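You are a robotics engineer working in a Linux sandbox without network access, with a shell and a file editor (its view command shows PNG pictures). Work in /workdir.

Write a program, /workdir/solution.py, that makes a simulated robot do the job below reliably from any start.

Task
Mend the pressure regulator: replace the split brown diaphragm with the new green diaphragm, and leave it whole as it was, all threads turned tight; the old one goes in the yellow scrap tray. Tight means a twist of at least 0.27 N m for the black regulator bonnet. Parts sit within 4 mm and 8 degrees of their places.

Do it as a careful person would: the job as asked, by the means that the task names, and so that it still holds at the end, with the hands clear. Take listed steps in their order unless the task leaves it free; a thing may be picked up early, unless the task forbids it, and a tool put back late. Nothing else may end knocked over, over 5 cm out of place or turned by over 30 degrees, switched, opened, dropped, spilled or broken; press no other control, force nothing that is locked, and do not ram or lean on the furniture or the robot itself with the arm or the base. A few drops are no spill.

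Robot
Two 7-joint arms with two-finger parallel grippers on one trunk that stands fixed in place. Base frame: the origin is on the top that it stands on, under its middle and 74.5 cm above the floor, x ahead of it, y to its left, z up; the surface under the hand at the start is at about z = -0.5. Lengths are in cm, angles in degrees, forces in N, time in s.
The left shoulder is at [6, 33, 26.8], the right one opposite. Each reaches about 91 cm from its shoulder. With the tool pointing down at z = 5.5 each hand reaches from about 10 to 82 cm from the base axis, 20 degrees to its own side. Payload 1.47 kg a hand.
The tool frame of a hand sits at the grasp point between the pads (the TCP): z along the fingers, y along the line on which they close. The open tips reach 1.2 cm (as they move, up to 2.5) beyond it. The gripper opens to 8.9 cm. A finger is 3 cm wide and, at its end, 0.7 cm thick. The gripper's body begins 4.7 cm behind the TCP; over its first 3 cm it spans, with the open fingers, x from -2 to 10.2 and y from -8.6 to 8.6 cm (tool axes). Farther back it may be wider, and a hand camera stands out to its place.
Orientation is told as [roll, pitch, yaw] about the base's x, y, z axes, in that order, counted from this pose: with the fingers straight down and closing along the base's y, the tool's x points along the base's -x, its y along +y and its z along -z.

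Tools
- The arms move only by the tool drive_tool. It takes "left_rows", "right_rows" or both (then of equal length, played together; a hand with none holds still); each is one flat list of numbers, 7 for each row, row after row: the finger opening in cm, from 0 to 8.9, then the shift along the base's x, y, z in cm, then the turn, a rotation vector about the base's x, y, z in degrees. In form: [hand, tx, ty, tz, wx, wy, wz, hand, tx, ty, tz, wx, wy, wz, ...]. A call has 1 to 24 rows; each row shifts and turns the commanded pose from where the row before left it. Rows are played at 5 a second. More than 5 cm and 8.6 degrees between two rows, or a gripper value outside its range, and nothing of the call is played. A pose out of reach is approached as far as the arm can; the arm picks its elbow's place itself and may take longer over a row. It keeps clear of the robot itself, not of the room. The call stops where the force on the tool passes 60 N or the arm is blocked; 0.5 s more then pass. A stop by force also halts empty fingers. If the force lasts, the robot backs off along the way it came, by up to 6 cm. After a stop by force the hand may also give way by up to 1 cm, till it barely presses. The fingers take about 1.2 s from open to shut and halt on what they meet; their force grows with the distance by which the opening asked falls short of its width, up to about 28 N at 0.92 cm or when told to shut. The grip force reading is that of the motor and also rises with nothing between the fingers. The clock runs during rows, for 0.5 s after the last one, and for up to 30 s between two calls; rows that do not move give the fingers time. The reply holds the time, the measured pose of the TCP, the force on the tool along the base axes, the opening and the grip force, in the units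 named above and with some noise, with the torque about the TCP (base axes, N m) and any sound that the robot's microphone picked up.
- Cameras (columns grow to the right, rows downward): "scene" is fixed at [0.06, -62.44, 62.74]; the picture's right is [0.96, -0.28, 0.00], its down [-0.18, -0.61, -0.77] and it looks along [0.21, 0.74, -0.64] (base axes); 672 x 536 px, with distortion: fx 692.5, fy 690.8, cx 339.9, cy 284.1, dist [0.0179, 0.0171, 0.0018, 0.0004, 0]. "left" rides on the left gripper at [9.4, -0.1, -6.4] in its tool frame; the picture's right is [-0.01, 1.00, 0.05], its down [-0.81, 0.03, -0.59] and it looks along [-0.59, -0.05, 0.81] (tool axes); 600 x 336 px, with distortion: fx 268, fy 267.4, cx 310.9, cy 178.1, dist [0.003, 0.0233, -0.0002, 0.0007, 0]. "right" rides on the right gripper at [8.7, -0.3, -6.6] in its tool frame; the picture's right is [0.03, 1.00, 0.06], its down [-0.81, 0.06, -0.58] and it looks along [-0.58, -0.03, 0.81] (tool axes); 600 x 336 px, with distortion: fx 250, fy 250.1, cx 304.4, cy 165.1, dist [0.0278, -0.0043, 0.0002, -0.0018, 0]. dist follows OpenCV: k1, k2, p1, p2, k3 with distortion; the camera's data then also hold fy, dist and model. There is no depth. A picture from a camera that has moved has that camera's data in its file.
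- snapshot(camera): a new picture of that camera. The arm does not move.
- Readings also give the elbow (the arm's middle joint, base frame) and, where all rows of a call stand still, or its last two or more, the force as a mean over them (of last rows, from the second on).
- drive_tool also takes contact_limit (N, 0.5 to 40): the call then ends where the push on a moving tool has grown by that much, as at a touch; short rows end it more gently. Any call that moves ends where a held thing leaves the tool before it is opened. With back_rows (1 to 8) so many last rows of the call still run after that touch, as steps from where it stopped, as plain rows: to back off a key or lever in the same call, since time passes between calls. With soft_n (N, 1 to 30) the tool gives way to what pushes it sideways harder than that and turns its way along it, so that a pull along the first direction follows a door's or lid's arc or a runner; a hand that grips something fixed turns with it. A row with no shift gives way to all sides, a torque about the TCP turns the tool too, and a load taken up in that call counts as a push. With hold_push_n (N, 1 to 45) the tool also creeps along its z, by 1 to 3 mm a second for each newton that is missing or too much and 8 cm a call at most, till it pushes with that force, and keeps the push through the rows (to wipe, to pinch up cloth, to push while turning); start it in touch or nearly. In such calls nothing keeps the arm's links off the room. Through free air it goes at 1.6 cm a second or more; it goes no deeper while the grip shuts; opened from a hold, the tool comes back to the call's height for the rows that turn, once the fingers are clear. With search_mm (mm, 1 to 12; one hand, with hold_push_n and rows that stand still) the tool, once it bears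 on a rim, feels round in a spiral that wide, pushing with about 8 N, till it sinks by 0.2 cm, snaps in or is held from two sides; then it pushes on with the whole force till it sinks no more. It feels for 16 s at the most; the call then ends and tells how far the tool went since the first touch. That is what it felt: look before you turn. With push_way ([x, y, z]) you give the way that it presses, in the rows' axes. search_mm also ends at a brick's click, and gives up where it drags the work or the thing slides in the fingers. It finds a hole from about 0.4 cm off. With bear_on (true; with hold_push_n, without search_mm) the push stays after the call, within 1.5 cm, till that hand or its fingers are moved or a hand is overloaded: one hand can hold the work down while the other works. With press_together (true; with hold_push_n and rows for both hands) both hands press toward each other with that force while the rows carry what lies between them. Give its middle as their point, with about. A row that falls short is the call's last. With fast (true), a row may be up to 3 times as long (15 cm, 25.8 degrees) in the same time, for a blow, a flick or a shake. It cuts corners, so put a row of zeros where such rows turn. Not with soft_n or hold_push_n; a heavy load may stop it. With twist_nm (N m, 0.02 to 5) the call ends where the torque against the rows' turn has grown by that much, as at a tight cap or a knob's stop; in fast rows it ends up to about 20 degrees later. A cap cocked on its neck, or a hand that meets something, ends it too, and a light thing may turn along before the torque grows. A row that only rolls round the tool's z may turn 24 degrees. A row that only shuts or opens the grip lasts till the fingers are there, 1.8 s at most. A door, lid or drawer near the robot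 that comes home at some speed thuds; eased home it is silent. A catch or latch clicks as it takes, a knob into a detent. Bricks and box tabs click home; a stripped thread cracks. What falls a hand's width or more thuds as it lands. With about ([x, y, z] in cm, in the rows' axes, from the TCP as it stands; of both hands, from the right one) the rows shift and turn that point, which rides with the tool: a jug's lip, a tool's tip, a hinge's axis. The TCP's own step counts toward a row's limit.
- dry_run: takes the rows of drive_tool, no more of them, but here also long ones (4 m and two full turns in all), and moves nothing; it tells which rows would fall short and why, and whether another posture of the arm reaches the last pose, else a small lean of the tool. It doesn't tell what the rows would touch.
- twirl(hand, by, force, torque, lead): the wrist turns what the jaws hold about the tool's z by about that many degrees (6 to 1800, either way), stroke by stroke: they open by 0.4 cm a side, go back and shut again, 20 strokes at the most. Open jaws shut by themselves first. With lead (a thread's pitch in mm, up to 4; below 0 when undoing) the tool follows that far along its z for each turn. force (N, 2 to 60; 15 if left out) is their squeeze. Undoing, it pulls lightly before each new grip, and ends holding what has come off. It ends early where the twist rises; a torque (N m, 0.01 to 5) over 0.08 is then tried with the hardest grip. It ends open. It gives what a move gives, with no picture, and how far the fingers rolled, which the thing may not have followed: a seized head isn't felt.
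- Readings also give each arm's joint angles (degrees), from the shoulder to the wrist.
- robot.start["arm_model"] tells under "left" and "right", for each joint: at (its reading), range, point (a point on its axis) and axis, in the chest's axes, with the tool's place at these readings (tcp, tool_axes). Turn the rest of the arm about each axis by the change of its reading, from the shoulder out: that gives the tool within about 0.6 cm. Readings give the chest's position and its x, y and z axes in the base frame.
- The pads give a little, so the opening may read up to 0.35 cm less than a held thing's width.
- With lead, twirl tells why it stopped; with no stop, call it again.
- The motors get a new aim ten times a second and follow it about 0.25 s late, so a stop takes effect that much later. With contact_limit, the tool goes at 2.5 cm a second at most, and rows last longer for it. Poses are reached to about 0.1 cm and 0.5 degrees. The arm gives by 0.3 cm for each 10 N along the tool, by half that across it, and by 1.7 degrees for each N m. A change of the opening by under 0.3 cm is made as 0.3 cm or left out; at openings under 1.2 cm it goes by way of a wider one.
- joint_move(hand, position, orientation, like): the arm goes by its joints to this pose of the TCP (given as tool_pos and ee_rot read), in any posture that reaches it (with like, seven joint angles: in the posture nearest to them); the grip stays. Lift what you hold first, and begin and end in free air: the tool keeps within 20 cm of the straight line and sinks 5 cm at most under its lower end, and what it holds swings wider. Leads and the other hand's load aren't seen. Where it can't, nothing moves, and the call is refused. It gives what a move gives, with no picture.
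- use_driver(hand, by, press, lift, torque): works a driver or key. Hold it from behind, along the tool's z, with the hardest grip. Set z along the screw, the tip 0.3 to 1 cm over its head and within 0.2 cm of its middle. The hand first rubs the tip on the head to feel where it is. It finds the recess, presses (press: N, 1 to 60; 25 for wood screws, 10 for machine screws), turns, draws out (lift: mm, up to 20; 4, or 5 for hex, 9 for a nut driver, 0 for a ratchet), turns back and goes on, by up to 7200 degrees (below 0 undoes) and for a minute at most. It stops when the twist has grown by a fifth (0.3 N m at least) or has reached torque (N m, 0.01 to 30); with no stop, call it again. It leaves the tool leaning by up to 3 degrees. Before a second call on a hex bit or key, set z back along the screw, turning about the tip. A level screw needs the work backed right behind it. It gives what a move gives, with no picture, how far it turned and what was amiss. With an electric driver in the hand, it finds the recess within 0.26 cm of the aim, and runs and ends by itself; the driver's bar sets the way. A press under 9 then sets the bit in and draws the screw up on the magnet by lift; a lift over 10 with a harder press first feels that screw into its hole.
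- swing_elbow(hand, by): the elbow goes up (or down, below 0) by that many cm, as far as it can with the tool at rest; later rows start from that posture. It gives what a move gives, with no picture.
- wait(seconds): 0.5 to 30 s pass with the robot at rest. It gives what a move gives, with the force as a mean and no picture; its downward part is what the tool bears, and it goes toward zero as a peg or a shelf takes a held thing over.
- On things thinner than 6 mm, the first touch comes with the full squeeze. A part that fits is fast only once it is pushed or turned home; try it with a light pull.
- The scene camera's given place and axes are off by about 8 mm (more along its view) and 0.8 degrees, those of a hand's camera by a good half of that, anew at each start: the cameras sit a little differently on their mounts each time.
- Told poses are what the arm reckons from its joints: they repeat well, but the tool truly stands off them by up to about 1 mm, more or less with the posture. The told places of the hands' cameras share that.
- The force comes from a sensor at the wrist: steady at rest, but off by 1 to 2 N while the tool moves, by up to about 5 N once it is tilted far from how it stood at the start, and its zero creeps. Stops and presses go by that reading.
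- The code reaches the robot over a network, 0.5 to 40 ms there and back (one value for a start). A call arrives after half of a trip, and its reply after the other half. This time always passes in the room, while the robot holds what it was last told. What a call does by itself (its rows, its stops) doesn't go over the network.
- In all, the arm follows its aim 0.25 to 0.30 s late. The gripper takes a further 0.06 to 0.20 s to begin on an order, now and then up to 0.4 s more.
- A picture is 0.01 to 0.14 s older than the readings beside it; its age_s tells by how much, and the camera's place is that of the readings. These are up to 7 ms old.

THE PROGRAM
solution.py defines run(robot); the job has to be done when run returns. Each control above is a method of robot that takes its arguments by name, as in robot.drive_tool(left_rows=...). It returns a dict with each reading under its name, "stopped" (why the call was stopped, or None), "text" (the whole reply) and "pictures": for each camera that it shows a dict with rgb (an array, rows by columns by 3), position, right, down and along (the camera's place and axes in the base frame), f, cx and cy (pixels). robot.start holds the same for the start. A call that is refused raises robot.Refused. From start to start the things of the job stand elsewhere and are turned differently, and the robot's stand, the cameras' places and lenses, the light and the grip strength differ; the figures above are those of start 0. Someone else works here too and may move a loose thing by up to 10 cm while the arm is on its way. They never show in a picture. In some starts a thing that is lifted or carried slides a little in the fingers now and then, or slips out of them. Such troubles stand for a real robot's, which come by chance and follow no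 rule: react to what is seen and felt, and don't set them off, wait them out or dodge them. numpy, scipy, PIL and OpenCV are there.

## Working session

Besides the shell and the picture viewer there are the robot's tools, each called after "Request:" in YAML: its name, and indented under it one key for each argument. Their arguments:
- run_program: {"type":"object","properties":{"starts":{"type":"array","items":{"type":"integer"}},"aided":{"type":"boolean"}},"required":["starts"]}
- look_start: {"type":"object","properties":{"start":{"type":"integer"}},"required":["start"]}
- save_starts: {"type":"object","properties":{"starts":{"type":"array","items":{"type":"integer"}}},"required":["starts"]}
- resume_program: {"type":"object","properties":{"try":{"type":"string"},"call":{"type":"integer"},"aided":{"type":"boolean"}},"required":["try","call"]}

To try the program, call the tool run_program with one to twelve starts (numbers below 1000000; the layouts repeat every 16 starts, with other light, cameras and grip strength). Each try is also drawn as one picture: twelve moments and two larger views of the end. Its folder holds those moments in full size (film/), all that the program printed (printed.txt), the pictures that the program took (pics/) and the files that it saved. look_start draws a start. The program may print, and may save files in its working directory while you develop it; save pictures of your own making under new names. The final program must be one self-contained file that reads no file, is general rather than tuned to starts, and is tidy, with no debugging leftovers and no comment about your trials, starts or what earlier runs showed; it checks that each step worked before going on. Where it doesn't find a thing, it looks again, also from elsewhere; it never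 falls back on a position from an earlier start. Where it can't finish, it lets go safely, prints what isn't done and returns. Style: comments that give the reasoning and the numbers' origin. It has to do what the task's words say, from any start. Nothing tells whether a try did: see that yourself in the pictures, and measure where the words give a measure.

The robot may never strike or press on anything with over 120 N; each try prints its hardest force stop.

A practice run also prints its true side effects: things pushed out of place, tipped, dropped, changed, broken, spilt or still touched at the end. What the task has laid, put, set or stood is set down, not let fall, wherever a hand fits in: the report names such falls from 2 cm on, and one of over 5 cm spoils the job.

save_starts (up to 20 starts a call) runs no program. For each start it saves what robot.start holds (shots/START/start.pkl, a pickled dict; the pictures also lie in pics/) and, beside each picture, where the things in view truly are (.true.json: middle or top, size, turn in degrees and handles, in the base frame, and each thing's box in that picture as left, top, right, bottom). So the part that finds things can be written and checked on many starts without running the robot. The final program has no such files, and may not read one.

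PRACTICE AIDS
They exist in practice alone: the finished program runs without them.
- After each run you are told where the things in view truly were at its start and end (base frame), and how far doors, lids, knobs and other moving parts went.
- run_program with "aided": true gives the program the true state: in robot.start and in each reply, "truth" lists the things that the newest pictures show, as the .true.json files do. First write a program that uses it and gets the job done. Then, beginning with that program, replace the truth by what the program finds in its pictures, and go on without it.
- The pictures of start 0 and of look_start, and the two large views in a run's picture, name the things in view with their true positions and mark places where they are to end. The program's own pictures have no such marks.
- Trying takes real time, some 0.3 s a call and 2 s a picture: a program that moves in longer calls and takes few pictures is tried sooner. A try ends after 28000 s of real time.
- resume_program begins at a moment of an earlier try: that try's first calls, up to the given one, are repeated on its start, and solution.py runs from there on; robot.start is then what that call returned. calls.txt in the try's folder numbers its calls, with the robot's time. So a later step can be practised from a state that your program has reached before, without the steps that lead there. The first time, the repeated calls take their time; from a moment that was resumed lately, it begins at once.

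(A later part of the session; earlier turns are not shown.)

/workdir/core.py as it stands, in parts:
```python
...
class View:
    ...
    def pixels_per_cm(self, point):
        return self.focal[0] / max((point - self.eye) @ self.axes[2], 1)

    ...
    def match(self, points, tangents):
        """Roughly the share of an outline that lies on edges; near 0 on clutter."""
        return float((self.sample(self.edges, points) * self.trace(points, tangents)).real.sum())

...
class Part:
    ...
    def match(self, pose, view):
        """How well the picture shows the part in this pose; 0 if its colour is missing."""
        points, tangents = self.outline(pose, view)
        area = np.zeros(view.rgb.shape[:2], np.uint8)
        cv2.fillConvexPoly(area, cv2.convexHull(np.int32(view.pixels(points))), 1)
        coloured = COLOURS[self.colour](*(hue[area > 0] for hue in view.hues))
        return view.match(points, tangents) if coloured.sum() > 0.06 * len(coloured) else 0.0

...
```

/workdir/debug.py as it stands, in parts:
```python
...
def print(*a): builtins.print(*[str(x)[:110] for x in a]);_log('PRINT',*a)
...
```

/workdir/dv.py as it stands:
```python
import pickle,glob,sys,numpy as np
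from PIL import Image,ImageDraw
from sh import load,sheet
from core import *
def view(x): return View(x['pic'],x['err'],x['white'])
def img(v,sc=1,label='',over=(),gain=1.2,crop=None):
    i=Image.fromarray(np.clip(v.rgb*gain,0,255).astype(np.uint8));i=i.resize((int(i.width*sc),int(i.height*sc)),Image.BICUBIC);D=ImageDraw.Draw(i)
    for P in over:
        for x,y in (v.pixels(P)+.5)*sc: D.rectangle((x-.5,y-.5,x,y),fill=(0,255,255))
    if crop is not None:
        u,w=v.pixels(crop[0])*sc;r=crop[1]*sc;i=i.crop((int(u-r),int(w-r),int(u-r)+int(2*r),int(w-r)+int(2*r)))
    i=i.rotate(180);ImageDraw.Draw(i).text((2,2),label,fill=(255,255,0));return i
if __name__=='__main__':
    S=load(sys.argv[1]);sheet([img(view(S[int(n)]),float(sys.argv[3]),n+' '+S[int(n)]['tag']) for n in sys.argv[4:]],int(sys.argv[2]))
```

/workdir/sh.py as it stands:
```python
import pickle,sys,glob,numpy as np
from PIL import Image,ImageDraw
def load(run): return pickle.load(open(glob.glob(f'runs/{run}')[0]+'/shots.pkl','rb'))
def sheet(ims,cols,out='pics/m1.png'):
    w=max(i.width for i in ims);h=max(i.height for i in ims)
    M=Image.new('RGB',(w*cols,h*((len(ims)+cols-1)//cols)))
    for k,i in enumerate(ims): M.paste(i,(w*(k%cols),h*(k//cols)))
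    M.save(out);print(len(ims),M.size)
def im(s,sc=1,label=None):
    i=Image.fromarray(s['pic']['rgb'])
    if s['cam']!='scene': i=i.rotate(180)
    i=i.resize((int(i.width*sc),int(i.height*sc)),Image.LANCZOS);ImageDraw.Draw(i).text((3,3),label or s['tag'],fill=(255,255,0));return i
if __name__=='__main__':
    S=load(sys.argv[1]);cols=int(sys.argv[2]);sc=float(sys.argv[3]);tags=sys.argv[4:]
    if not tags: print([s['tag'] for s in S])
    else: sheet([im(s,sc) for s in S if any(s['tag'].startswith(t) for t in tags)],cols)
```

Request:
run_program:
  starts: [0,1,2,4,6,7,9,10,11,13,14,15]
  aided: true

```text
start 0: the program ran to its end; ended at 2637 s after 2968 calls; force stops 0; side effects: wr split was dropped, not set down; picture: runs/019_start0/film.png
truly, at the start (base frame, cm): black regulator bonnet middle [29.2, 6.2, 7.9], turned -89.0 degrees; red adjusting cap middle [29.2, 6.2, 11.5], turned -89.0 degrees; yellow scrap tray top [27.6, -7.2, -0.1], turned -18.0 degrees; regulator leaflet middle [52.1, 1.2, 12.8], turned -86.0 degrees; yellow scrap tray middle [27.6, -7.2, 0.7], turned -18.0 degrees; red hose plug middle [31.1, 47.6, 0.2], turned -55.0 degrees; red air hose middle [20.6, 44.8, -0.1]
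truly, at the end (base frame, cm): 
Stopped: the old diaphragm was not found. Not in place or not tight: old diaphragm, new diaphragm, slip ring, spring, spring seat, bonnet.

start 1: the program ran to its end; ended at 2466 s after 2364 calls; force stops 0; side effects: none; picture: runs/019_start1/film.png
truly, at the start (base frame, cm): new green diaphragm middle [26.2, -14.2, -0.1], turned 40.0 degrees; black regulator bonnet middle [20.8, 14.4, 7.9], turned -86.0 degrees; red adjusting cap middle [20.8, 14.4, 11.6], turned -86.0 degrees; yellow scrap tray top [17.3, -2.1, -0.5], turned -81.0 degrees; regulator leaflet middle [44.1, 16.4, 12.8], turned -86.0 degrees; yellow hose plug middle [17.9, 68.9, -0.2], turned -86.0 degrees; red hose plug middle [18.3, 62.4, -0.2], turned -86.0 degrees; yellow hose plug middle [17.5, 74.9, -0.2], turned -86.0 degrees; hose chart middle [42.7, 86.0, 11.5], turned -86.0 degrees; red hose plug middle [18.7, 56.4, -0.2], turned -86.0 degrees; yellow air hose middle [8.0, 71.2, -0.5]; red air hose middle [8.8, 58.8, -0.5]; yellow scrap tray middle [17.3, -2.1, 0.2], turned -81.0 degrees
truly, at the end (base frame, cm): new green diaphragm middle [26.2, -14.2, -0.1], turned 40.0 degrees; white slip ring middle [15.1, 9.4, 0.0], turned -120.0 degrees; black regulator bonnet middle [8.3, 5.4, 1.4], turned -60.0 degrees; red adjusting cap middle [11.8, 6.5, 0.8], turned -60.0 degrees; yellow scrap tray top [17.3, -2.1, -0.5], turned -81.0 degrees; regulator leaflet middle [44.1, 16.4, 12.8], turned -86.0 degrees; yellow scrap tray middle [17.3, -2.1, 0.2], turned -81.0 degrees
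Stopped: the spring seat was not found. Not in place or not tight: old diaphragm, new diaphragm, bonnet.

start 2: the program ran to its end; ended at 3143 s after 3166 calls; force stops 0; side effects: wr split was dropped, not set down; picture: runs/019_start2/film.png
truly, at the start (base frame, cm): new green diaphragm middle [49.8, -16.7, 0.4], turned 175.0 degrees; black regulator bonnet middle [26.3, 11.0, 8.8], turned -83.0 degrees; red adjusting cap middle [26.3, 11.0, 12.8], turned -83.0 degrees; yellow scrap tray top [12.3, 2.9, 0.0], turned 82.0 degrees; regulator leaflet middle [50.9, 9.4, 13.0], turned -83.0 degrees; yellow scrap tray middle [12.3, 2.9, 0.7], turned 82.0 degrees; red hose plug middle [26.1, 49.6, 0.3], turned -84.0 degrees
truly, at the end (base frame, cm): new green diaphragm middle [49.8, -16.7, 0.4], turned 175.0 degrees; white slip ring middle [32.3, -8.3, 0.1], turned -84.0 degrees; yellow range spring middle [33.9, -1.0, 1.4], turned -100.0 degrees; brass spring seat middle [27.9, -3.0, 1.4], turned -95.0 degrees; thrust bearing middle [27.9, -3.0, 1.5], turned -95.0 degrees; black regulator bonnet middle [17.4, -3.1, 1.9], turned 156.0 degrees; red adjusting cap middle [18.7, 0.6, 1.2], turned 156.0 degrees; split brown diaphragm middle [27.1, 9.2, 6.5], turned -146.0 degrees; yellow scrap tray top [12.1, 3.0, 0.0], turned 81.0 degrees; regulator leaflet middle [50.9, 9.4, 13.0], turned -83.0 degrees; yellow scrap tray middle [12.1, 3.0, 0.7], turned 81.0 degrees
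Stopped: the old diaphragm was not found. Not in place or not tight: old diaphragm, new diaphragm, slip ring, spring, spring seat, bonnet.

start 4: the program ran to its end; ended at 875 s after 814 calls; force stops 0; side effects: none; picture: runs/019_start4/film.png
truly, at the start (base frame, cm): new green diaphragm middle [22.0, -26.3, 0.6], turned 161.0 degrees; black regulator bonnet middle [37.5, -22.9, 8.3], turned -89.0 degrees; red adjusting cap middle [37.5, -22.9, 11.9], turned -89.0 degrees; yellow scrap tray top [44.3, -41.8, 0.3], turned -75.0 degrees; yellow scrap tray middle [44.3, -41.8, 0.9], turned -75.0 degrees; regulator leaflet middle [63.2, -31.4, 12.5], turned -88.0 degrees
truly, at the end (base frame, cm): black regulator bonnet middle [37.5, -22.9, 8.3], turned 131.0 degrees; red adjusting cap middle [37.5, -22.9, 11.9], turned 131.0 degrees; split brown diaphragm middle [44.2, -41.8, 1.0], turned -73.0 degrees; yellow scrap tray top [44.3, -41.8, 0.3], turned -75.0 degrees; regulator leaflet middle [63.2, -31.4, 12.5], turned -88.0 degrees; yellow scrap tray middle [44.3, -41.8, 0.9], turned -75.0 degrees
The regulator is mended and the old diaphragm is in the tray.

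start 6: the program ran to its end; ended at 1291 s after 1046 calls; force stops 0; side effects: none; picture: runs/019_start6/film.png
truly, at the start (base frame, cm): new green diaphragm middle [52.7, -46.4, 0.0], turned -131.0 degrees; black regulator bonnet middle [37.0, -14.5, 7.7], turned -92.0 degrees; red adjusting cap middle [37.0, -14.5, 11.4], turned -92.0 degrees; yellow scrap tray top [37.0, -33.1, -0.4], turned -5.0 degrees; regulator leaflet middle [61.5, -9.5, 13.3], turned -92.0 degrees; yellow scrap tray middle [37.0, -33.1, 0.4], turned -5.0 degrees; red hose plug middle [41.8, 22.6, -0.1], turned -115.0 degrees
truly, at the end (base frame, cm): new green diaphragm middle [52.7, -46.4, 0.0], turned -131.0 degrees; white slip ring middle [31.2, -1.6, -0.3], turned -111.0 degrees; yellow range spring middle [28.0, -18.9, 0.9], turned -100.0 degrees; brass spring seat middle [38.0, -0.9, 1.0], turned -78.0 degrees; thrust bearing middle [38.0, -0.9, 1.0], turned -78.0 degrees; black regulator bonnet middle [24.5, -11.5, 3.0], turned 167.0 degrees; red adjusting cap middle [24.5, -11.5, 6.7], turned 167.0 degrees; split brown diaphragm middle [43.0, -18.1, 0.5], turned 74.0 degrees; yellow scrap tray top [37.0, -33.1, -0.4], turned -5.0 degrees; regulator leaflet middle [61.5, -9.5, 13.3], turned -92.0 degrees; yellow scrap tray middle [37.0, -33.1, 0.4], turned -5.0 degrees
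Stopped: stopped in row 17 (right hand): the force on the tool changed by as much as was asked; the commanded pose now lies on the row's line, as far

start 7: the program ran to its end; ended at 2574 s after 2493 calls; force stops 0; side effects: none; picture: runs/019_start7/film.png
truly, at the start (base frame, cm): new green diaphragm middle [9.0, -5.5, 0.7], turned -33.0 degrees; black regulator bonnet middle [27.8, 15.9, 8.6], turned -89.0 degrees; red adjusting cap middle [27.8, 15.9, 12.3], turned -89.0 degrees; yellow scrap tray top [30.0, -1.0, 0.3], turned 94.0 degrees; regulator leaflet middle [51.5, 14.1, 13.8], turned -90.0 degrees; yellow scrap tray middle [30.0, -1.0, 1.0], turned 94.0 degrees; red hose plug middle [27.5, 57.9, 0.6], turned -89.0 degrees
truly, at the end (base frame, cm): new green diaphragm middle [9.0, -5.5, 0.7], turned -33.0 degrees; black regulator bonnet middle [27.8, 15.9, 9.0], turned 152.0 degrees; red adjusting cap middle [27.8, 15.9, 12.8], turned 152.0 degrees; yellow scrap tray top [30.0, -1.0, 0.3], turned 94.0 degrees; regulator leaflet middle [51.5, 14.1, 13.8], turned -90.0 degrees; yellow scrap tray middle [30.0, -1.0, 1.0], turned 94.0 degrees
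Stopped: the spring seat was not found. Not in place or not tight: old diaphragm, new diaphragm, bonnet.

start 9: the program ran to its end; ended at 2416 s after 2231 calls; force stops 0; side effects: none; picture: runs/019_start9/film.png
truly, at the start (base frame, cm): black regulator bonnet middle [26.6, 15.5, 8.0], turned -88.0 degrees; red adjusting cap middle [26.6, 15.5, 11.6], turned -88.0 degrees; regulator leaflet middle [49.7, 18.8, 13.8], turned -86.0 degrees; red hose plug middle [25.6, 57.5, 0.3], turned -88.0 degrees; yellow scrap tray middle [27.6, -4.8, 0.7], turned -78.0 degrees; red hose plug middle [25.4, 63.5, 0.3], turned -88.0 degrees
truly, at the end (base frame, cm): new green diaphragm middle [19.0, -10.1, 0.3], turned -16.0 degrees; black regulator bonnet middle [26.6, 15.5, 8.6], turned 30.0 degrees; red adjusting cap middle [37.5, 4.3, 0.9], turned -179.0 degrees; yellow scrap tray top [27.6, -4.8, 0.0], turned -78.0 degrees; regulator leaflet middle [49.7, 18.8, 13.8], turned -86.0 degrees; yellow scrap tray middle [27.6, -4.8, 0.7], turned -78.0 degrees
Stopped: the bonnet was not found. Not in place or not tight: old diaphragm, new diaphragm, bonnet.

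start 10: the program ran to its end; ended at 1060 s after 969 calls; force stops 0; side effects: none; picture: runs/019_start10/film.png
truly, at the start (base frame, cm): new green diaphragm middle [22.0, -10.4, 0.7], turned -105.0 degrees; black regulator bonnet middle [30.7, 14.1, 8.3], turned -97.0 degrees; red adjusting cap middle [30.7, 14.1, 11.9], turned -97.0 degrees; yellow scrap tray top [34.2, -7.4, 0.4], turned -84.0 degrees; regulator leaflet middle [53.7, 11.0, 13.2], turned -99.0 degrees; yellow scrap tray middle [34.2, -7.4, 1.0], turned -84.0 degrees; red hose plug middle [35.7, 49.6, 0.7], turned -97.0 degrees
truly, at the end (base frame, cm): black regulator bonnet middle [30.7, 14.1, 8.3], turned -108.0 degrees; red adjusting cap middle [30.7, 14.1, 11.9], turned -108.0 degrees; split brown diaphragm middle [34.3, -7.5, 1.1], turned -54.0 degrees; yellow scrap tray top [34.2, -7.4, 0.4], turned -84.0 degrees; regulator leaflet middle [53.7, 11.0, 13.2], turned -99.0 degrees; yellow scrap tray middle [34.2, -7.4, 1.0], turned -84.0 degrees
The regulator is mended and the old diaphragm is in the tray.

start 11: the program ran to its end; ended at 4212 s after 4113 calls; force stops 0; side effects: none; picture: runs/019_start11/film.png
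truly, at the start (base frame, cm): new green diaphragm middle [39.1, -25.8, 0.4], turned 118.0 degrees; black regulator bonnet middle [29.6, -29.7, 8.3], turned -94.0 degrees; red adjusting cap middle [29.6, -29.7, 12.1], turned -94.0 degrees; yellow scrap tray top [26.4, -47.8, -0.1], turned -172.0 degrees; yellow scrap tray middle [26.4, -47.8, 0.6], turned -172.0 degrees; red hose plug middle [28.4, 8.4, 0.3], turned -97.0 degrees; regulator leaflet middle [53.7, -25.4, 12.9], turned -92.0 degrees
truly, at the end (base frame, cm): new green diaphragm middle [29.7, -29.7, 5.9], turned 123.0 degrees; white slip ring middle [29.6, -29.7, 5.9], turned -94.0 degrees; yellow range spring middle [29.7, -29.7, 7.2], turned -68.0 degrees; brass spring seat middle [21.4, -13.1, 0.6], turned -168.0 degrees; thrust bearing middle [21.4, -13.1, 0.6], turned -168.0 degrees; black regulator bonnet middle [32.1, -13.0, 3.5], turned -66.0 degrees; red adjusting cap middle [32.1, -13.0, 7.2], turned -66.0 degrees; split brown diaphragm middle [26.4, -47.9, 0.7], turned -138.0 degrees; yellow scrap tray top [26.4, -47.8, -0.1], turned -172.0 degrees; regulator leaflet middle [53.7, -25.4, 12.9], turned -92.0 degrees; yellow scrap tray middle [26.4, -47.8, 0.6], turned -172.0 degrees
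Stopped: the spring seat has moved. Not in place or not tight: spring seat, bonnet.

start 13: the program ran to its end; ended at 1264 s after 1217 calls; force stops 0; side effects: wr split was dropped, not set down; picture: runs/019_start13/film.png
truly, at the start (base frame, cm): black regulator bonnet middle [22.2, 15.5, 9.1], turned -85.0 degrees; red adjusting cap middle [22.2, 15.5, 13.1], turned -85.0 degrees; yellow scrap tray top [28.2, 3.1, 0.2], turned 179.0 degrees; regulator leaflet middle [39.3, 30.0, 12.7], turned -88.0 degrees; yellow scrap tray middle [28.2, 3.1, 0.8], turned 179.0 degrees
truly, at the end (base frame, cm): new green diaphragm middle [5.9, -16.7, 0.7], turned -144.0 degrees; white slip ring middle [42.1, -9.0, 0.4], turned -124.0 degrees; yellow range spring middle [28.0, -4.9, 1.7], turned -120.0 degrees; brass spring seat middle [33.8, -6.1, 0.9], turned -62.0 degrees; thrust bearing middle [33.9, -6.1, 0.9], turned -62.0 degrees; black regulator bonnet middle [22.0, -11.0, 3.9], turned -111.0 degrees; red adjusting cap middle [22.0, -11.0, 7.9], turned -111.0 degrees; split brown diaphragm middle [28.6, 10.5, 1.0], turned 49.0 degrees; yellow scrap tray top [28.2, 3.0, 0.2], turned 179.0 degrees; regulator leaflet middle [40.0, 30.1, 12.7], turned -87.0 degrees; yellow scrap tray middle [28.2, 3.0, 0.8], turned 179.0 degrees
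Stopped: the hand cannot get at the old diaphragm. Not in place or not tight: old diaphragm, new diaphragm, slip ring, spring, spring seat, bonnet.

start 14: the program ran to its end; ended at 3158 s after 3095 calls; force stops 0; side effects: none; picture: runs/019_start14/film.png
truly, at the start (base frame, cm): new green diaphragm middle [43.2, -12.3, 0.6], turned 53.0 degrees; black regulator bonnet middle [22.2, 9.9, 8.5], turned -93.0 degrees; red adjusting cap middle [22.2, 9.9, 12.2], turned -93.0 degrees; yellow scrap tray top [21.9, -7.6, 0.2], turned 78.0 degrees; regulator leaflet middle [48.0, 15.3, 13.9], turned -92.0 degrees; yellow scrap tray middle [21.9, -7.6, 0.9], turned 78.0 degrees
truly, at the end (base frame, cm): new green diaphragm middle [43.2, -12.3, 0.6], turned 53.0 degrees; white slip ring middle [26.8, 9.4, 1.6], turned -29.0 degrees; yellow range spring middle [29.5, 10.1, 2.2], turned -97.0 degrees; black regulator bonnet middle [32.2, 10.9, 2.0], turned 108.0 degrees; red adjusting cap middle [35.8, 11.7, 1.4], turned 108.0 degrees; split brown diaphragm middle [36.6, 14.7, 1.1], turned -107.0 degrees; yellow scrap tray top [21.9, -7.6, 0.2], turned 78.0 degrees; regulator leaflet middle [48.0, 15.3, 13.9], turned -92.0 degrees; yellow scrap tray middle [21.9, -7.6, 0.9], turned 78.0 degrees
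Stopped: the spring seat was not found. Not in place or not tight: old diaphragm, new diaphragm, bonnet.

start 15: the program ran to its end; ended at 1324 s after 1172 calls; force stops 0; side effects: none; picture: runs/019_start15/film.png
truly, at the start (base frame, cm): new green diaphragm middle [30.1, 20.5, 0.1], turned -178.0 degrees; black regulator bonnet middle [31.3, 0.2, 8.3], turned -89.0 degrees; red adjusting cap middle [31.3, 0.2, 12.2], turned -89.0 degrees; yellow scrap tray top [30.8, -23.4, -0.4], turned -47.0 degrees; regulator leaflet middle [55.3, -0.6, 12.1], turned -88.0 degrees; yellow scrap tray middle [30.8, -23.4, 0.3], turned -47.0 degrees; red hose plug middle [33.2, 38.4, 0.0], turned -92.0 degrees
truly, at the end (base frame, cm): new green diaphragm middle [30.1, 20.5, 0.1], turned -178.0 degrees; white slip ring middle [24.1, -10.7, -0.2], turned -149.0 degrees; yellow range spring middle [22.1, 3.0, 1.0], turned -72.0 degrees; brass spring seat middle [22.5, -4.1, 1.1], turned -66.0 degrees; thrust bearing middle [22.5, -4.1, 1.1], turned -66.0 degrees; black regulator bonnet middle [37.3, -19.2, 1.6], turned 43.0 degrees; red adjusting cap middle [39.9, -22.1, 0.9], turned 43.0 degrees; split brown diaphragm middle [37.7, 6.2, 0.6], turned -45.0 degrees; yellow scrap tray top [30.8, -23.4, -0.4], turned -47.0 degrees; regulator leaflet middle [55.3, -0.6, 12.1], turned -88.0 degrees; yellow scrap tray middle [30.8, -23.4, 0.3], turned -47.0 degrees
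Stopped: stopped in row 5 (right hand): the force on the tool changed by as much as was asked; the commanded pose now lies on the row's line, as far a
```

```bash
cd /workdir; cat > ev.py <<'EOF'
import sys,glob,re
n=int(sys.argv[2]) if len(sys.argv)>2 else 14
for r in sorted(glob.glob('runs/'+sys.argv[1]),key=lambda r:int(r.split('start')[1])):
    print('==',r[5:]);out=[]
    for l in open(r+'/log.txt'):
        m=re.match(r' *([\d.]+) #(\d+) +(.*)',l)
        if not m: continue
        t=m.group(3)
        if t.startswith(('INJECT','PRINT','EXC','search')):
            t=t.replace('PRINT Trying again: ','! ').replace('the force on the tool changed by as much as was asked','CONTACT');t=re.sub(r'stopped in row \d+ \(\w+ hand\): ','',t).split(';')[0][:62]
            if out and t in [o[1] for o in out[-2:]]: continue
            out.append((m.group(2),t))
    print(' | '.join('#%s %s'%o for o in out[:n]))
EOF
python ev.py '019*' 16
```

```text
== 019_start0
#191 INJECT <spring> Pose([29.19  6.22  9.52] t0 h150) | #192 ! drop spring | #228 INJECT <slip ring> Pose([29.17  6.16  9.62] t0 h179) | #229 ! drop slip ring | #240 search <slip ring> | #302 INJECT <old diaphragm> Pose([29.25  6.21  4.81] t0 h-1) | #303 ! drop old diaphragm | #305 search <old diaphragm> | #435 ! the old diaphragm was not found | #2962 PRINT Stopped: the old diaphragm was not found. Not in place o
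== 019_start1
#140 INJECT <bonnet> Pose([20.78 14.39  5.19] t0 h13) | #141 ! drop bonnet | #143 search <bonnet> | #191 search <spring seat> | #273 ! the spring seat was not found | #2358 PRINT Stopped: the spring seat was not found. Not in place or 
== 019_start2
#128 INJECT <bonnet> Pose([26.26 11.01 14.49] t0 h5) | #129 ! drop bonnet | #141 search <bonnet> | #272 INJECT <slip ring> Pose([26.26 11.06 13.36] t0 h-175) | #273 ! drop slip ring | #317 INJECT <old diaphragm> Pose([26.29 10.94 18.69] t0 h-175) | #318 ! drop old diaphragm | #320 search <old diaphragm> | #455 ! the old diaphragm was not found | #3162 PRINT Stopped: the old diaphragm was not found. Not in place o
== 019_start4
#465 INJECT <spring> Pose([ 28.09 -20.97  -0.14] t0 h149) | #466 ! drop spring | #655 INJECT <bonnet> Pose([ 23.97 -15.01  -0.04] t0 h0) | #656 ! drop bonnet | #808 PRINT The regulator is mended and the old diaphragm is in the 
== 019_start6
#119 INJECT <bonnet> Pose([ 37.04 -14.46  13.05] t0 h-29) | #120 ! drop bonnet | #190 INJECT <spring> Pose([ 37.15 -14.48   4.87] t0 h0) | #191 ! drop spring | #193 search <spring> | #297 ! the held thing left the tool | #342 INJECT <old diaphragm> Pose([ 37.03 -14.55   4.67] t5 h114) | #343 ! drop old diaphragm | #345 search <old diaphragm> | #408 ! the fingers missed the old diaphragm | #428 ! the hand cannot get at the old diaphragm | #458 ! CONTACT | #1038 PRINT Stopped: CONTACT
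== 019_start7
#117 INJECT <bonnet> Pose([27.79 15.94 13.89] t0 h-174) | #118 ! drop bonnet | #129 search <bonnet> | #181 search <spring seat> | #263 ! the spring seat was not found | #2487 PRINT Stopped: the spring seat was not found. Not in place or 
== 019_start9
#126 ! the held thing left the tool | #133 ! the bonnet did not come down as expected | #153 search <bonnet> | #234 ! the bonnet was not found | #2225 PRINT Stopped: the bonnet was not found. Not in place or not t
== 019_start10
#136 INJECT <bonnet> Pose([30.74 14.12 13.5 ] t0 h2) | #137 ! drop bonnet | #150 search <bonnet> | #247 INJECT <spring> Pose([30.6  14.05 12.52] t0 h-178) | #248 ! drop spring | #259 search <spring> | #325 INJECT <slip ring> Pose([30.68 14.05 12.52] t0 h0) | #326 ! drop slip ring | #338 search <slip ring> | #466 INJECT <new diaphragm> Pose([ 21.95 -10.44  -0.15] t0 h25) | #467 ! drop new diaphragm | #688 INJECT <spring seat> Pose([20.08 11.04  0.04] t0 h-168) | #689 ! drop spring seat | #775 ! the arm was blocked (arm near the robot's body) | #964 PRINT The regulator is mended and the old diaphragm is in the 
== 019_start11
#317 INJECT <new diaphragm> Pose([ 39.09 -25.79  -0.36] t0 h0) | #318 ! drop new diaphragm | #471 INJECT <spring seat> Pose([ 23.94 -14.91  -0.43] t0 h-15) | #472 ! drop spring seat | #483 search <spring seat> | #613 ! the spring seat has moved | #1026 ! the hand cannot get at the spring seat | #1063 search <spring seat> | #1158 ! the spring seat has moved | #1507 ! the spring seat was not found | #1533 search <spring seat> | #1583 ! CONTACT | #1859 ! the spring seat has moved | #1893 search <spring seat> | #2189 ! the spring seat was not found | #2261 ! the spring seat has moved
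== 019_start13
#175 INJECT <spring seat> Pose([22.21 15.4  11.48] t0 h-168) | #176 ! drop spring seat | #187 search <spring seat> | #318 ! the spring seat has moved | #426 INJECT <spring> Pose([22.22 15.46  6.15] t0 h0) | #427 ! drop spring | #429 search <spring> | #574 INJECT <old diaphragm> Pose([22.25 15.35 18.72] t0 h11) | #575 ! drop old diaphragm | #586 search <old diaphragm> | #642 ! CONTACT | #799 ! the hand cannot get at the old diaphragm | #1211 PRINT Stopped: the hand cannot get at the old diaphragm. Not i
== 019_start14
#127 INJECT <bonnet> Pose([22.31  9.96 13.8 ] t0 h-141) | #128 ! drop bonnet | #139 search <bonnet> | #185 search <spring seat> | #286 ! the spring seat was not found | #3089 PRINT Stopped: the spring seat was not found. Not in place or 
== 019_start15
#133 INJECT <bonnet> Pose([31.32  0.2  13.94] t0 h173) | #134 ! drop bonnet | #146 search <bonnet> | #278 INJECT <spring seat> Pose([31.27  0.25 12.78] t0 h0) | #279 ! drop spring seat | #349 INJECT <slip ring> Pose([31.28  0.14 12.87] t0 h0) | #350 ! drop slip ring | #393 INJECT <old diaphragm> Pose([31.33  0.42 18.75] t0 h-100) | #394 ! drop old diaphragm | #396 search <old diaphragm> | #455 ! the fingers missed the old diaphragm | #484 ! the old diaphragm has moved | #931 ! CONTACT | #1165 PRINT Stopped: CONTACT
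```

```bash
cd /workdir && cat > lg.sh <<'EOF'
# run from to
awk -v a=$2 -v b=$3 '{n=substr($2,2)+0} n>=a&&n<=b' runs/$1/log.txt | sed -e 's/^ *[0-9.]* //' -e 's/  */ /g' -e 's/; the commanded.*//' | cut -c1-${4:-170}
EOF
sh lg.sh 019_start9 121 155; echo; sh lg.sh 019_start6 286 310; echo; sh lg.sh 019_start1 140 146; echo;  sh lg.sh 019_start10 765 778
```

```text
#121 nudge => St([26.55 15.46 11.14] y127 p0) [ 1.6 2.6 -3.2] -0.01
#123 nudge => St([26.44 15.46 11.4 ] y7 p0) [-1.6 2.4 -0.8] 0.01
#123 park
#126 > heard: pop
#126 > stopped in row 5 (right hand): the held thing left the tool
#126 PRINT Trying again: stopped in row 5 (right hand): the held thing left the tool
#126 park
#131 check_hold => <bonnet> Pose([ 0. 0. -6.55] t0 h0) Pose([15.97 10.97 12.91] t0 h0) true [26.6 15.5 8.6] 4.80 0
#133 touch => False St([16.02 11.05 4.68] y17 p0) goal [16. 11. 4.63] F [-0.1 0. 0.3] gap 2.67 J [ 48. 17. 29. 132. -14. 34. -109.]
#133 PRINT Trying again: the bonnet did not come down as expected
#133 park
#139 check_hold => <bonnet> Pose([ 0. 0. -6.55] t0 h0) Pose([34.09 4.99 13.18] t0 h0) true [26.6 15.5 8.6] 4.80 0
#142 > stopped in row 19 (right hand): the held thing left the tool
#142 touch => True St([34.08 4.97 5.12] y-6 p0) goal [34. 5. 4.63] F [-0.5 0.4 0.1] gap 0.0 J [ 33. 18. 20. 128. -10. 36. -112.]
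#142 PRINT Trying again: the bonnet did not come down as expected
#153 refine => <bonnet> (0.00 Pose([33.7 5.62 2.19] t9 h-143)) (V22 V23) true [26.6 15.5 8.6] 4.80 0
#153 fit_any_way_up => <bonnet> [34.07 4.97 6.88] (0.10 Pose([37.34 4.77 -0.51] t25 h176)) (V22 V23)
#153 inspect => <bonnet> False Pose([34.07 4.97 -0.43] t0 h0) moved [0. 0. 0.] off 0.00
#153 search <bonnet>

#286 refine => <slip ring> (0.55 Pose([ 36.97 -14.48 4.85] t0 h0)) (V46) true [ 37. -14.5 5.4] 4.80 0
#288 refine => <slip ring> (0.52 Pose([ 36.94 -14.48 4.85] t0 h0)) (V47) true [ 37. -14.5 5.4] 4.80 0
#293 take => <slip ring> gap 3.72 w 3.75 F [ 0.3 0. -0.3] [ 27. -5. 4. 150. 1. 34. -120.]
#293 park
#297 > heard: thud
#297 > stopped in row 6 (right hand): the held thing left the tool
#297 PRINT Trying again: stopped in row 6 (right hand): the held thing left the tool
#297 park
#301 check_hold => <slip ring> Pose([-0. -0. -3.44] t0 h0) Pose([28. -3.04 8.73] t0 h174) true [31.1 -2.2 -0.3] -0.80 0
#303 touch => True St([28. -3. 2.68] y-6 p0) goal [28. -3. 1.15] F [-0.5 -0.5 0.7] gap 0.0 J [ 38. 6. 15. 149. -3. 24. -118.]

#140 INJECT <bonnet> Pose([20.78 14.39 5.19] t0 h13)
#141 PRINT Trying again: drop bonnet
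#143 inspect => <bonnet> False Pose([20.78 14.42 -0.91] t0 h0) moved [0. 0. 0.] off 0.00
#143 search <bonnet>

#765 put_on <bonnet>
#766 best_grasp => (St([19.48 -3.12 3.08] y-123 p30) 3.47 5.07 Pose([-4.73 -0. -3.25] t69 h-0))
#774 refine => <bonnet> (0.55 Pose([22.58 1.73 2.63] t99 h-123)) (V113) true [20.6 -1.3 2.1] -1.90 100
#775 > stopped in row 8 (right hand): the arm was blocked (arm near the robot's body)
#775 PRINT Trying again: stopped in row 8 (right hand): the arm was blocked (arm near the robot's body)
```

```bash
cd /workdir && sh lg.sh 019_start9 47 123 140; sed -n 122,128p runs/019_start9/calls.txt; for r in runs/018_start{2,3,4,5,6,7,8,11,12,13,15} runs/019*; do echo $r $(awk '/ unscrew/{f=1} / park/{if(f) exit} f&&/nudge/' $r/log.txt | sed -e 's/.*St(\[//' -e 's/[][)]/ /g' | awk '{printf "%s/%s ",$3,$8}'); done | cut -c6-
```

```text
#47 touch => True St([16.08 11.03 2. ] y-43 p0) goal [16. 11. -0.07] F [-0.2 0.1 0.7] gap 0.0 J [ 75. 18. 2. 133. -2. 28. -59.]
#47 set_up => None [26.5 15.47 -0.43] scale 1.000
#58 refine => <bonnet> (0.46 Pose([26.43 15.47 4.37] t0 h11)) (V16 V17) true [26.6 15.5 8. ] 4.30 0
#58 refine => <bonnet> (0.46 Pose([26.45 15.48 4.36] t0 h0)) (V16 V17) true [26.6 15.5 8. ] 4.30 0
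#58 inspect => <bonnet> True Pose([26.45 15.48 4.36] t0 h0) moved [-0.06 0. 0.09] HOME [-0.06 0. 0.09]
#59 take_off <bonnet>
#60 best_grasp => (St([26.45 15.48 10.7 ] y7 p0) 3.50 5.10 Pose([ 0. 0. -6.33] t0 h0))
#66 refine => <bonnet> (0.50 Pose([26.38 15.49 4.36] t0 h0)) (V18) true [26.6 15.5 8. ] 4.30 0
#68 refine => <bonnet> (0.45 Pose([26.4 15.52 4.36] t0 h0)) (V19) true [26.6 15.5 8. ] 4.30 0
#73 take => <bonnet> gap 3.53 w 3.50 F [-0.4 -0.5 0.9] [ 42. 21. 26. 113. -12. 48. -112.]
#73 unscrew
#79 nudge => St([26.51 15.47 10.7 ] y127 p-0) [ 0.7 2.2 -4.6] 0.02
#81 nudge => St([26.45 15.49 10.81] y7 p-0) [-1.7 3.8 -7. ] -0.03
#82 nudge => St([26.46 15.49 10.81] y7 p-0) [-3. 0.6 0. ] -0.01
#90 nudge => St([26.49 15.49 10.77] y127 p0) [ 0.5 1.9 -5.3] 0.00
#92 nudge => St([26.49 15.52 10.9 ] y7 p0) [-1.1 4.4 -6.6] 0.01
#93 nudge => St([26.49 15.52 10.9 ] y7 p0) [-2.8 1.9 0. ] 0.05
#101 nudge => St([26.52 15.42 10.85] y127 p-0) [ 0.2 1.6 -5.3] -0.01
#103 nudge => St([26.41 15.51 10.98] y7 p-0) [-1.6 3.6 -7.1] -0.01
#104 nudge => St([26.41 15.51 10.98] y7 p-0) [-2.7 0.6 0. ] -0.01
#112 nudge => St([26.52 15.47 11.04] y127 p0) [ 0.1 0.9 -2.5] 0.00
#114 nudge => St([26.43 15.5 11.17] y7 p0) [-1.9 2.9 -4.6] 0.01
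#115 nudge => St([26.43 15.5 11.17] y7 p0) [-3.2 -0.1 1.4] 0.01
#121 nudge => St([26.55 15.46 11.14] y127 p0) [ 1.6 2.6 -3.2] -0.01
#123 nudge => St([26.44 15.46 11.4 ] y7 p0) [-1.6 2.4 -0.8] 0.01
#123 park
122 170.9 s drive_tool
123 172.1 s drive_tool
124 172.6 s dry_run
125 172.6 s dry_run
126 174.0 s drive_tool
127 174.5 s dry_run
128 174.5 s dry_run
018_start2 11.45/-5.6 11.6/-5.9 11.6/2. 11.66/-2.7 11.8/-5.2 11.8/1.1 11.79/-5.6 11.92/-5.8 11.92/0.2 11.93/-5.7 12.06/-6.2 12.06/-0.2 12.04/-5.2 12.4/-0.4
018_start3 10.36/-4.5 10.5/-7.2 10.5/-0.1 10.43/-5.9 10.58/-8.1 10.58/-0.3 10.5/-8.5 10.65/-8.2 10.65/-1.4 10.65/-8.5 10.78/-11. 10.78/-1.5 10.71/-5.7 11.1/-0.5
018_start4 11./-4.7 11.14/-7.8 11.13/-0.4 11.07/-4.6 11.19/-7.5 11.19/0. 11.17/-5.7 11.29/-7.9 11.29/-0.5 11.27/-4.9 11.41/-8.5 11.41/-1.3 11.36/-4.8 11.81/-0.8
018_start5 11.63/-2.5 11.77/-5.3 11.77/0.5 11.61/-5.1 11.74/-8.3 11.74/-0.1 11.78/-3.3 11.92/-5.1 11.92/0.3 11.89/-3.3 12./-7.5 12./0. 11.95/-3.7 12.29/-0.5
018_start6 10.46/-3. 10.59/-5. 10.58/2.2 10.52/-4.8 10.65/-8.1 10.65/-0.4 10.59/-5.8 10.74/-8.4 10.74/-0.6 10.73/-6. 11.13/-1.2
018_start7 11.16/-4.8 11.3/-8.7 11.3/-0.3 11.24/-3.8 11.41/-6.6 11.41/-0.1 11.44/-3. 11.58/-5.2 11.57/-0.1 11.5/-5.1 11.94/-1.
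018_start8 11.63/-5.1 11.77/-9. 11.77/-1.2 11.7/-4.9 11.85/-8.6 11.85/-1. 11.88/-4.6 11.98/-5.9 11.98/-1. 11.91/-5. 12.03/-9.1 12.03/-1.6 12.06/-4.7 12.4/-0.8
018_start11 11.05/-2.9 11.19/-5.4 11.19/0. 11.23/-5.8 11.33/-9.3 11.33/-1.2 11.3/-5.4 11.42/-11.3 11.41/-2. 11.51/-3. 11.58/-14.9 11.5/1.2 11.67/-3.5 11.73/-4.8 11.72/-1.9 11.75/-3.3 12.08/-0.7
018_start12 10.94/-2.9 11.07/-6.4 11.07/1.1 11.06/-4.8 11.19/-6. 11.18/-0.4 11.13/-3.2 11.26/-6.2 11.26/2.3 11.15/-4.8 11.26/-9.4 11.26/-1.9 11.27/-5.2 11.6/-0.8
018_start13 11.87/-3.7 12.06/-5.2 12.06/2.6 11.83/-4.9 11.95/-7.6 11.95/0.3 11.93/-5.2 12.08/-8.2 12.07/0.2 12.08/-2.4 12.24/-5.9 12.24/0.5 12.1/-5.2 12.26/-5.6 12.26/0.2 12.24/-5.1 12.6/-1.2
018_start15 10.99/-4.9 11.13/-5.9 11.13/2.5 11.09/-5.7 11.22/-8. 11.22/-0.8 11.18/-4.4 11.33/-7.7 11.33/0. 11.32/-4.5 11.43/-7.3 11.43/-0.3 11.4/-5.1 11.83/-0.3
019_start0 10.63/-5.4 10.76/-7.1 10.76/-0.2 10.63/-5.4 10.75/-8.5 10.75/0. 10.72/-5.2 10.84/-8.3 10.84/0.2 10.81/-5.5 10.92/-5.5 10.92/2.1 10.87/-5.3 11.2/-1.1
019_start1 10.74/-4.3 10.85/-8. 10.85/-0.2 10.91/-3.8 11.06/-4.5 11.06/0.1 11./-3.2 11.16/-7.2 11.16/0.3 11.13/-5. 11.28/-7.5 11.28/0.3 11.24/-4.9 11.38/-7.5 11.38/0.5 11.36/-1.3 11.68/-1.1
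019_start10 10.83/-4.5 10.98/-6.5 10.98/0. 11.04/-2.5 11.14/-5.3 11.14/1. 11.09/-3.4 11.2/-7.2 11.2/-0.1 11.19/-3.3 11.32/-7.1 11.32/0. 11.35/-5. 11.71/-0.8
019_start11 11.03/-7.3 11.13/-8. 11.09/-8.4 11.17/-10.3 11.21/-13.5 11.17/-3. 11.23/-5.4 11.34/-9. 11.34/-1. 11.33/-5.4 11.45/-8.6 11.45/-0.4 11.37/-6.7 11.5/-9.2 11.5/-1. 11.47/-5.2 11.89/-0.6
019_start13 11.63/-4.8 11.86/-5.4 11.85/1.1 11.78/-4.9 11.9/-7. 11.9/0.4 11.87/-5. 12.02/-7.7 12.02/0.1 11.94/-3.6 12.11/-6.7 12.11/0.1 12.03/-4.9 12.18/-7.4 12.18/-0.1 12.15/-4.7 12.58/-1.2
019_start14 11.3/-5.3 11.4/-6.4 11.4/0. 11.37/-2.4 11.52/-4.8 11.52/1.2 11.41/-4.5 11.53/-4.1 11.53/0.1 11.5/-5. 11.63/-8. 11.63/0.1 11.61/-4.1 12./-1.4
019_start15 10.87/-5. 11./-7.3 10.99/0. 10.92/-5.6 11.06/-4.8 11.06/2.3 11.02/-5.2 11.14/-7.8 11.14/-0.3 11.13/-5.6 11.26/-7.2 11.26/-0.2 11.19/-4.6 11.56/-0.6
019_start2 11.49/-2.8 11.63/-5.7 11.63/2.5 11.57/-5.3 11.72/-6.1 11.72/0.1 11.69/-5.4 11.82/-6.3 11.82/-0.2 11.76/-5.4 11.91/-9.2 11.9/-0.2 11.96/-5.5 12.27/-0.6
019_start4 10.98/-4.9 11.1/-7.8 11.1/0. 11.05/-4.9 11.16/-8.1 11.16/-0.4 11.14/-4.9 11.29/-8.8 11.29/-1.5 11.39/-2.6 11.49/-5.7 11.49/2.6 11.44/-3. 11.73/-1.6
019_start6 10.41/-5.1 10.56/-7.1 10.56/0.2 10.62/-6.4 10.73/-7.6 10.72/-0.3 10.61/-6.2 10.7/-8.3 10.7/-0.6 10.74/-5.9 11.11/-1.3
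019_start7 11.18/-2.4 11.3/-5.9 11.3/1.9 11.21/-5.2 11.34/-8.7 11.34/-0.9 11.39/-2.3 11.53/-4.6 11.52/1.6 11.5/-3.7 11.89/-0.8
019_start9 10.7/-4.6 10.81/-7. 10.81/0. 10.77/-5.3 10.9/-6.6 10.9/0. 10.85/-5.3 10.98/-7.1 10.98/0. 11.04/-2.5 11.17/-4.6 11.17/1.4 11.14/-3.2 11.4/-0.8
```

```bash
cd /workdir && sh lg.sh 019_start11 500 660 150 | grep -v -e 'slip ring' -e '<spring>' ; echo; sh lg.sh 019_start15 415 490 150| grep -v -e 'slip ring' -e '<spring>'
```

```text
#509 fit_any_way_up => <spring seat> [ 22.18 -13.58 1.09] (0.29 Pose([ 22.15 -13.44 -0.49] t4 h-135)) (V78 V79)
#509 fit_any_way_up => <spring seat> [ 29.44 -28.13 7.09] (0.21 Pose([ 30.81 -30.68 5.24] t53 h129)) (V77 V76)
#509 fit_any_way_up => <spring seat> [ 29.52 -30.05 7.09] (0.25 Pose([ 29.06 -29.9 5.35] t11 h24)) (V76 V78)
#509 fit_any_way_up => <spring seat> [ 20.4 -12.55 0.09] (0.29 Pose([ 22.17 -13.45 -0.46] t4 h-139)) (V78 V79)
#521 refine => <spring seat> (0.24 Pose([ 22.57 -13.91 -0.84] t20 h138)) (V80 V81) true [ 21.4 -13.1 0.6] -1.10 102
#521 fit_any_way_up => <spring seat> [ 22.09 -13.52 1.2 ] (0.25 Pose([ 22.42 -14.14 -0.74] t22 h122)) (V80 V81)
#521 inspect => <spring seat> False Pose([ 23.94 -14.94 -0.41] t0 h0) moved [ 1.77 -1.49 0.06] off 0.00
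#530 refine => <spring seat> (0.24 Pose([ 22.42 -13.9 -0.82] t18 h133)) (V82 V83) true [ 21.4 -13.1 0.6] -1.10 102
#530 fit_any_way_up => <spring seat> [ 22.07 -13.51 1.17] (0.24 Pose([ 22.44 -13.87 -0.87] t18 h134)) (V82 V83)
#530 inspect => <spring seat> False Pose([ 23.94 -14.94 -0.41] t0 h0) moved [ 1.8 -1.5 0.09] off 0.00
#541 refine => <spring seat> (0.22 Pose([ 29.56 -30.28 5.19] t5 h66)) (V84 V85) true [ 21.4 -13.1 0.6] -1.10 102
#541 fit_any_way_up => <spring seat> [ 29.36 -29.76 6.98] (0.24 Pose([ 29.03 -29.22 5.31] t30 h-54)) (V84 V85)
#541 inspect => <spring seat> False Pose([ 23.94 -14.94 -0.41] t0 h0) moved [-5.12 14.96 -5.75] off 0.00
#567 fit_any_way_up => <spring seat> [ 29.54 -29.74 7.09] (0.33 Pose([ 29.06 -29.83 5.71] t13 h21)) (V86 V88)
#567 fit_any_way_up => <spring seat> [ 22.11 -13.42 1.09] (0.28 Pose([ 21.83 -12.57 -0.12] t39 h-69)) (V87 V89)
#567 fit_any_way_up => <spring seat> [ 26.1 -47.53 1.09] (0.31 Pose([ 25.52 -48.95 -0.72] t46 h58)) (V88 V87)
#579 refine => <spring seat> (0.23 Pose([ 29.33 -29.59 5.28] t9 h-44)) (V90 V91) true [ 21.4 -13.1 0.6] -1.10 102
#579 fit_any_way_up => <spring seat> [ 29.42 -29.69 7.33] (0.26 Pose([ 29.31 -28.5 4.71] t33 h-81)) (V90 V91)
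#579 inspect => <spring seat> True Pose([ 29.31 -28.5 4.71] t33 h-81) moved [ 0.25 1.34 -0.99] HOME [-0.27 1.21 -3.64]
#602 refine => <spring seat> (0.18 Pose([ 28.72 -29.76 5.43] t44 h19)) (V94 V95) true [ 21.4 -13.1 0.6] -1.10 102
#602 fit_any_way_up => <spring seat> [ 29.46 -29.39 6.11] (0.29 Pose([ 28.37 -29.93 6.83] t36 h13)) (V94 V95)
#602 inspect => <spring seat> True Pose([ 28.37 -29.93 6.83] t36 h13) moved [-0.94 -1.44 2.12] HOME [-1.21 -0.23 -1.53]
#603 take_off <spring seat>
#604 best_grasp => (St([ 29.82 -29.6 9.8 ] y193 p-35) 2.34 3.94 Pose([-0.49 -0. -3.28] t1 h180))
#611 refine => <spring seat> (0.16 Pose([ 28.21 -30.03 6.83] t36 h13)) (V96) true [ 21.4 -13.1 0.6] -1.10 102
#613 refine => <spring seat> (0.09 Pose([ 27.18 -30.25 6.83] t36 h13)) (V97) true [ 21.4 -13.1 0.6] -1.10 102
#613 PRINT Trying again: the spring seat has moved
#625 refine => <spring seat> (0.18 Pose([ 29.07 -29.56 6.47] t13 h-18)) (V98 V99) true [ 21.4 -13.1 0.6] -1.10 102
#625 fit_any_way_up => <spring seat> [ 29.32 -29.72 8.18] (0.24 Pose([ 29.09 -29.62 4.63] t12 h-10)) (V98 V99)
#625 inspect => <spring seat> False Pose([ 28.37 -29.93 6.83] t36 h13) moved [0. 0. 0.] HOME [-1.21 -0.23 -1.53]
#625 search <spring seat>
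#649 fit_any_way_up => <spring seat> [ 29.55 -29.59 7.09] (0.32 Pose([ 29.2 -29.6 6.45] t8 h-8)) (V102 V101)
#649 fit_any_way_up => <spring seat> [ 22.06 -13.52 1.09] (0.28 Pose([ 22.02 -13.1 -0.86] t13 h-90)) (V101 V103)
#649 fit_any_way_up => <spring seat> [ 26.17 -47.5 1.09] (0.30 Pose([ 25.92 -48.34 -1.34] t19 h60)) (V102 V101)
#660 refine => <spring seat> (0.22 Pose([ 29.11 -29.78 5.34] t13 h18)) (V104 V105) true [ 21.4 -13.1 0.6] -1.10 102
#660 fit_any_way_up => <spring seat> [ 29.45 -29.63 8.1 ] (0.24 Pose([ 29.25 -29.59 4.7 ] t5 h-30)) (V104 V105)
#660 inspect => <spring seat> False Pose([ 28.37 -29.93 6.83] t36 h13) moved [-0.83 -0.33 0.38] HOME [-1.21 -0.23 -1.53]

#420 fit_any_way_up => <old diaphragm> [37.32 0.38 0.73] (0.69 Pose([37.25 0.41 0.7 ] t135 h10)) (V60 V61)
#420 fit_any_way_up => <old diaphragm> [66.07 12.95 -0.27] (0.00 Pose([72.06 15.59 -3.73] t28 h-175)) (V61 V58)
#420 fit_any_way_up => <old diaphragm> [48.63 14.08 -0.27] (0.00 Pose([47.56 12.85 0.35] t9 h-49)) (V61 V59)
#420 fit_any_way_up => <old diaphragm> [57.29 43.22 -0.27] (0.00 Pose([49.11 27.33 7.86] t74 h152)) (V61 V58)
#431 refine => <old diaphragm> (0.52 Pose([37.24 0.5 0.78] t134 h9)) (V62 V63) true [37.3 0.4 0.6] -1.00 137
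#431 refine => <old diaphragm> (0.52 Pose([37.24 0.49 0.77] t135 h9)) (V62 V63) true [37.3 0.4 0.6] -1.00 137
#431 inspect => <old diaphragm> True Pose([37.24 0.49 0.77] t135 h9) moved [-0. 0.07 0.07] off 1.53
#437 find_tray => [ 31.12 -23.38 -0.37] 45.00 [4.07 5.3 ]
#438 scrap <old diaphragm>
#439 best_grasp => (St([37.69 0.56 2.01] y9 p15) 3.99 5.59 Pose([-0.12 0. -1.32] t120 h0))
#447 refine => <old diaphragm> (0.68 Pose([37.19 0.43 0.77] t135 h9)) (V65) true [37.3 0.4 0.6] -1.00 137
#449 refine => <old diaphragm> (0.59 Pose([37.21 0.45 0.77] t135 h9)) (V66) true [37.3 0.4 0.6] -1.00 137
#455 PRINT Trying again: the fingers missed the old diaphragm
#467 refine => <old diaphragm> (0.15 Pose([38.38 0.45 -0.8 ] t149 h-55)) (V67 V68) true [38.8 0.9 0.6] -1.10 137
#467 fit_any_way_up => <old diaphragm> [37.43 0.52 0.58] (0.51 Pose([38.78 1. 0.79] t136 h-166)) (V67 V68)
#467 refine => <old diaphragm> (0.51 Pose([38.78 1. 0.79] t135 h-166)) (V67 V68) true [38.8 0.9 0.6] -1.10 137
#467 inspect => <old diaphragm> True Pose([38.78 1. 0.79] t135 h-166) moved [1.54 0.51 0.02] off 1.55
#473 find_tray => [ 31.12 -23.38 -0.37] 45.00 [4.07 5.3 ]
#474 scrap <old diaphragm>
#475 best_grasp => (St([38.69 0.97 2.08] y14 p0) 3.99 5.59 Pose([ 0.1 -0. -1.29] t135 h-180))
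#482 refine => <old diaphragm> (0.51 Pose([38.78 0.96 0.79] t135 h-166)) (V70) true [38.8 0.9 0.6] -1.10 137
#484 refine => <old diaphragm> (0.32 Pose([39. 1.34 0.79] t135 h-166)) (V71) true [38.8 0.9 0.6] -1.10 137
#484 PRINT Trying again: the old diaphragm has moved
```

```bash
cd /workdir && cat > cv.py <<'EOF'
# crops round a thing: args run:key:n,n,n ...
from dv import *
ims=[]
for a in sys.argv[2:]:
    r,k,ns=a.split(':');S=load(r)
    for n in ns.split(','):
        x=S[int(n)];t=x['T'][k];v=view(x);c=np.array(t['centre']);rad=4*v.pixels_per_cm(c)
        ims.append(img(v,130/rad,'%s %s t%s'%(r[9:],n,t['tilt']),crop=(c,rad),gain=1.4))
sheet(ims,int(sys.argv[1]))
EOF
sh lg.sh 019_start0 302 440 150 | head -14;sh lg.sh 019_start2 318 455 150 | head -12; python cv.py 6 "019_start11:spring seat:78,79,80,81,82,83" "019_start15:old diaphragm:62,63,65,66,70,71" "019_start0:old diaphragm:50,51,52" "019_start2:old diaphragm:52,53,54"
```

```text
#302 INJECT <old diaphragm> Pose([29.25 6.21 4.81] t0 h-1)
#303 PRINT Trying again: drop old diaphragm
#305 inspect => <old diaphragm> False Pose([29.2 6.2 -0.45] t0 h0) moved [0. 0. 0.] off 0.00
#305 search <old diaphragm>
#329 fit_any_way_up => <old diaphragm> [23.41 15.43 0.05] (0.83 Pose([23.29 15.72 -0.13] t179 h-66)) (V48 V50)
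#329 fit_any_way_up => <old diaphragm> [ 19.89 -33.32 0.05] (0.00 Pose([ 21.23 -31.52 -0.57] t21 h-95)) (V49 V50)
#329 fit_any_way_up => <old diaphragm> [ 21.24 -25.65 0.05] (0.00 Pose([ 21.96 -24.98 0.3 ] t15 h-61)) (V49 V50)
#329 fit_any_way_up => <old diaphragm> [27.65 28.75 0.05] (0.00 Pose([29.42 24.6 4.56] t46 h-107)) (V50 V51)
#329 fit_any_way_up => <old diaphragm> [20.61 38.22 2.05] (0.43 Pose([21.34 36.37 2.44] t143 h-63)) (V51 V50)
#330 dry l short: row 7, 8, 9, 10 (row 7: the arm would meet the other arm; short by 7.7 cm and 4.0 degrees; no clear posture reaches the last pose fr
#331 dry l short: row 7, 8, 9, 10 (row 7: the arm would meet the other arm; short by 7.7 cm and 4.0 degrees; no clear posture reaches the last pose fr
#332 dry l short: row 7, 8, 9, 10 (row 7: the arm would meet the other arm; short by 7.7 cm and 4.0 degrees; no clear posture reaches the last pose fr
#333 dry l short: row 7, 8, 9, 10 (row 7: the arm would meet the other arm; short by 7.7 cm and 4.0 degrees; no clear posture reaches the last pose fr
#334 dry l short: row 6, 7, 8, 9 (row 6: the arm would meet the other arm; short by 2.8 cm and 2.0 degrees; another posture of the arm reaches the las
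#318 PRINT Trying again: drop old diaphragm
#320 inspect => <old diaphragm> False Pose([26.26 10.94 -0.46] t0 h0) moved [0. 0. 0.] off 0.00
#320 search <old diaphragm>
#349 fit_any_way_up => <old diaphragm> [27.1 8.91 7.04] (0.29 Pose([27.13 9.88 3.74] t148 h-47)) (V51 V50)
#360 refine => <old diaphragm> (0.00 Pose([26.52 10.75 4.3 ] t173 h128)) (V52 V53) true [27.1 9.2 6.5] 4.50 114
#360 fit_any_way_up => <old diaphragm> [27.23 9.77 3.51] (0.00 Pose([25.94 11.63 4.61] t23 h-50)) (V52 V53)
#360 inspect => <old diaphragm> False Pose([26.26 10.94 -0.46] t0 h0) moved [-0.87 1.06 -4.2 ] off 0.00
#389 fit_any_way_up => <old diaphragm> [27.13 8.87 7.04] (0.27 Pose([27.11 9.89 3.68] t149 h-49)) (V57 V56)
#389 fit_any_way_up => <old diaphragm> [16.21 -1.26 0.04] (0.00 Pose([18.16 -0.14 -0.02] t2 h36)) (V56 V55)
#400 refine => <old diaphragm> (0.00 Pose([26.67 11.06 6.08] t141 h-74)) (V58 V59) true [27.1 9.2 6.5] 4.50 114
#400 fit_any_way_up => <old diaphragm> [27.21 9.78 3.44] (0.00 Pose([26.23 11.42 4.39] t9 h-127)) (V58 V59)
#400 inspect => <old diaphragm> False Pose([26.26 10.94 -0.46] t0 h0) moved [-0.85 1.05 -4.13] off 0.00
18 (1560, 780)
```

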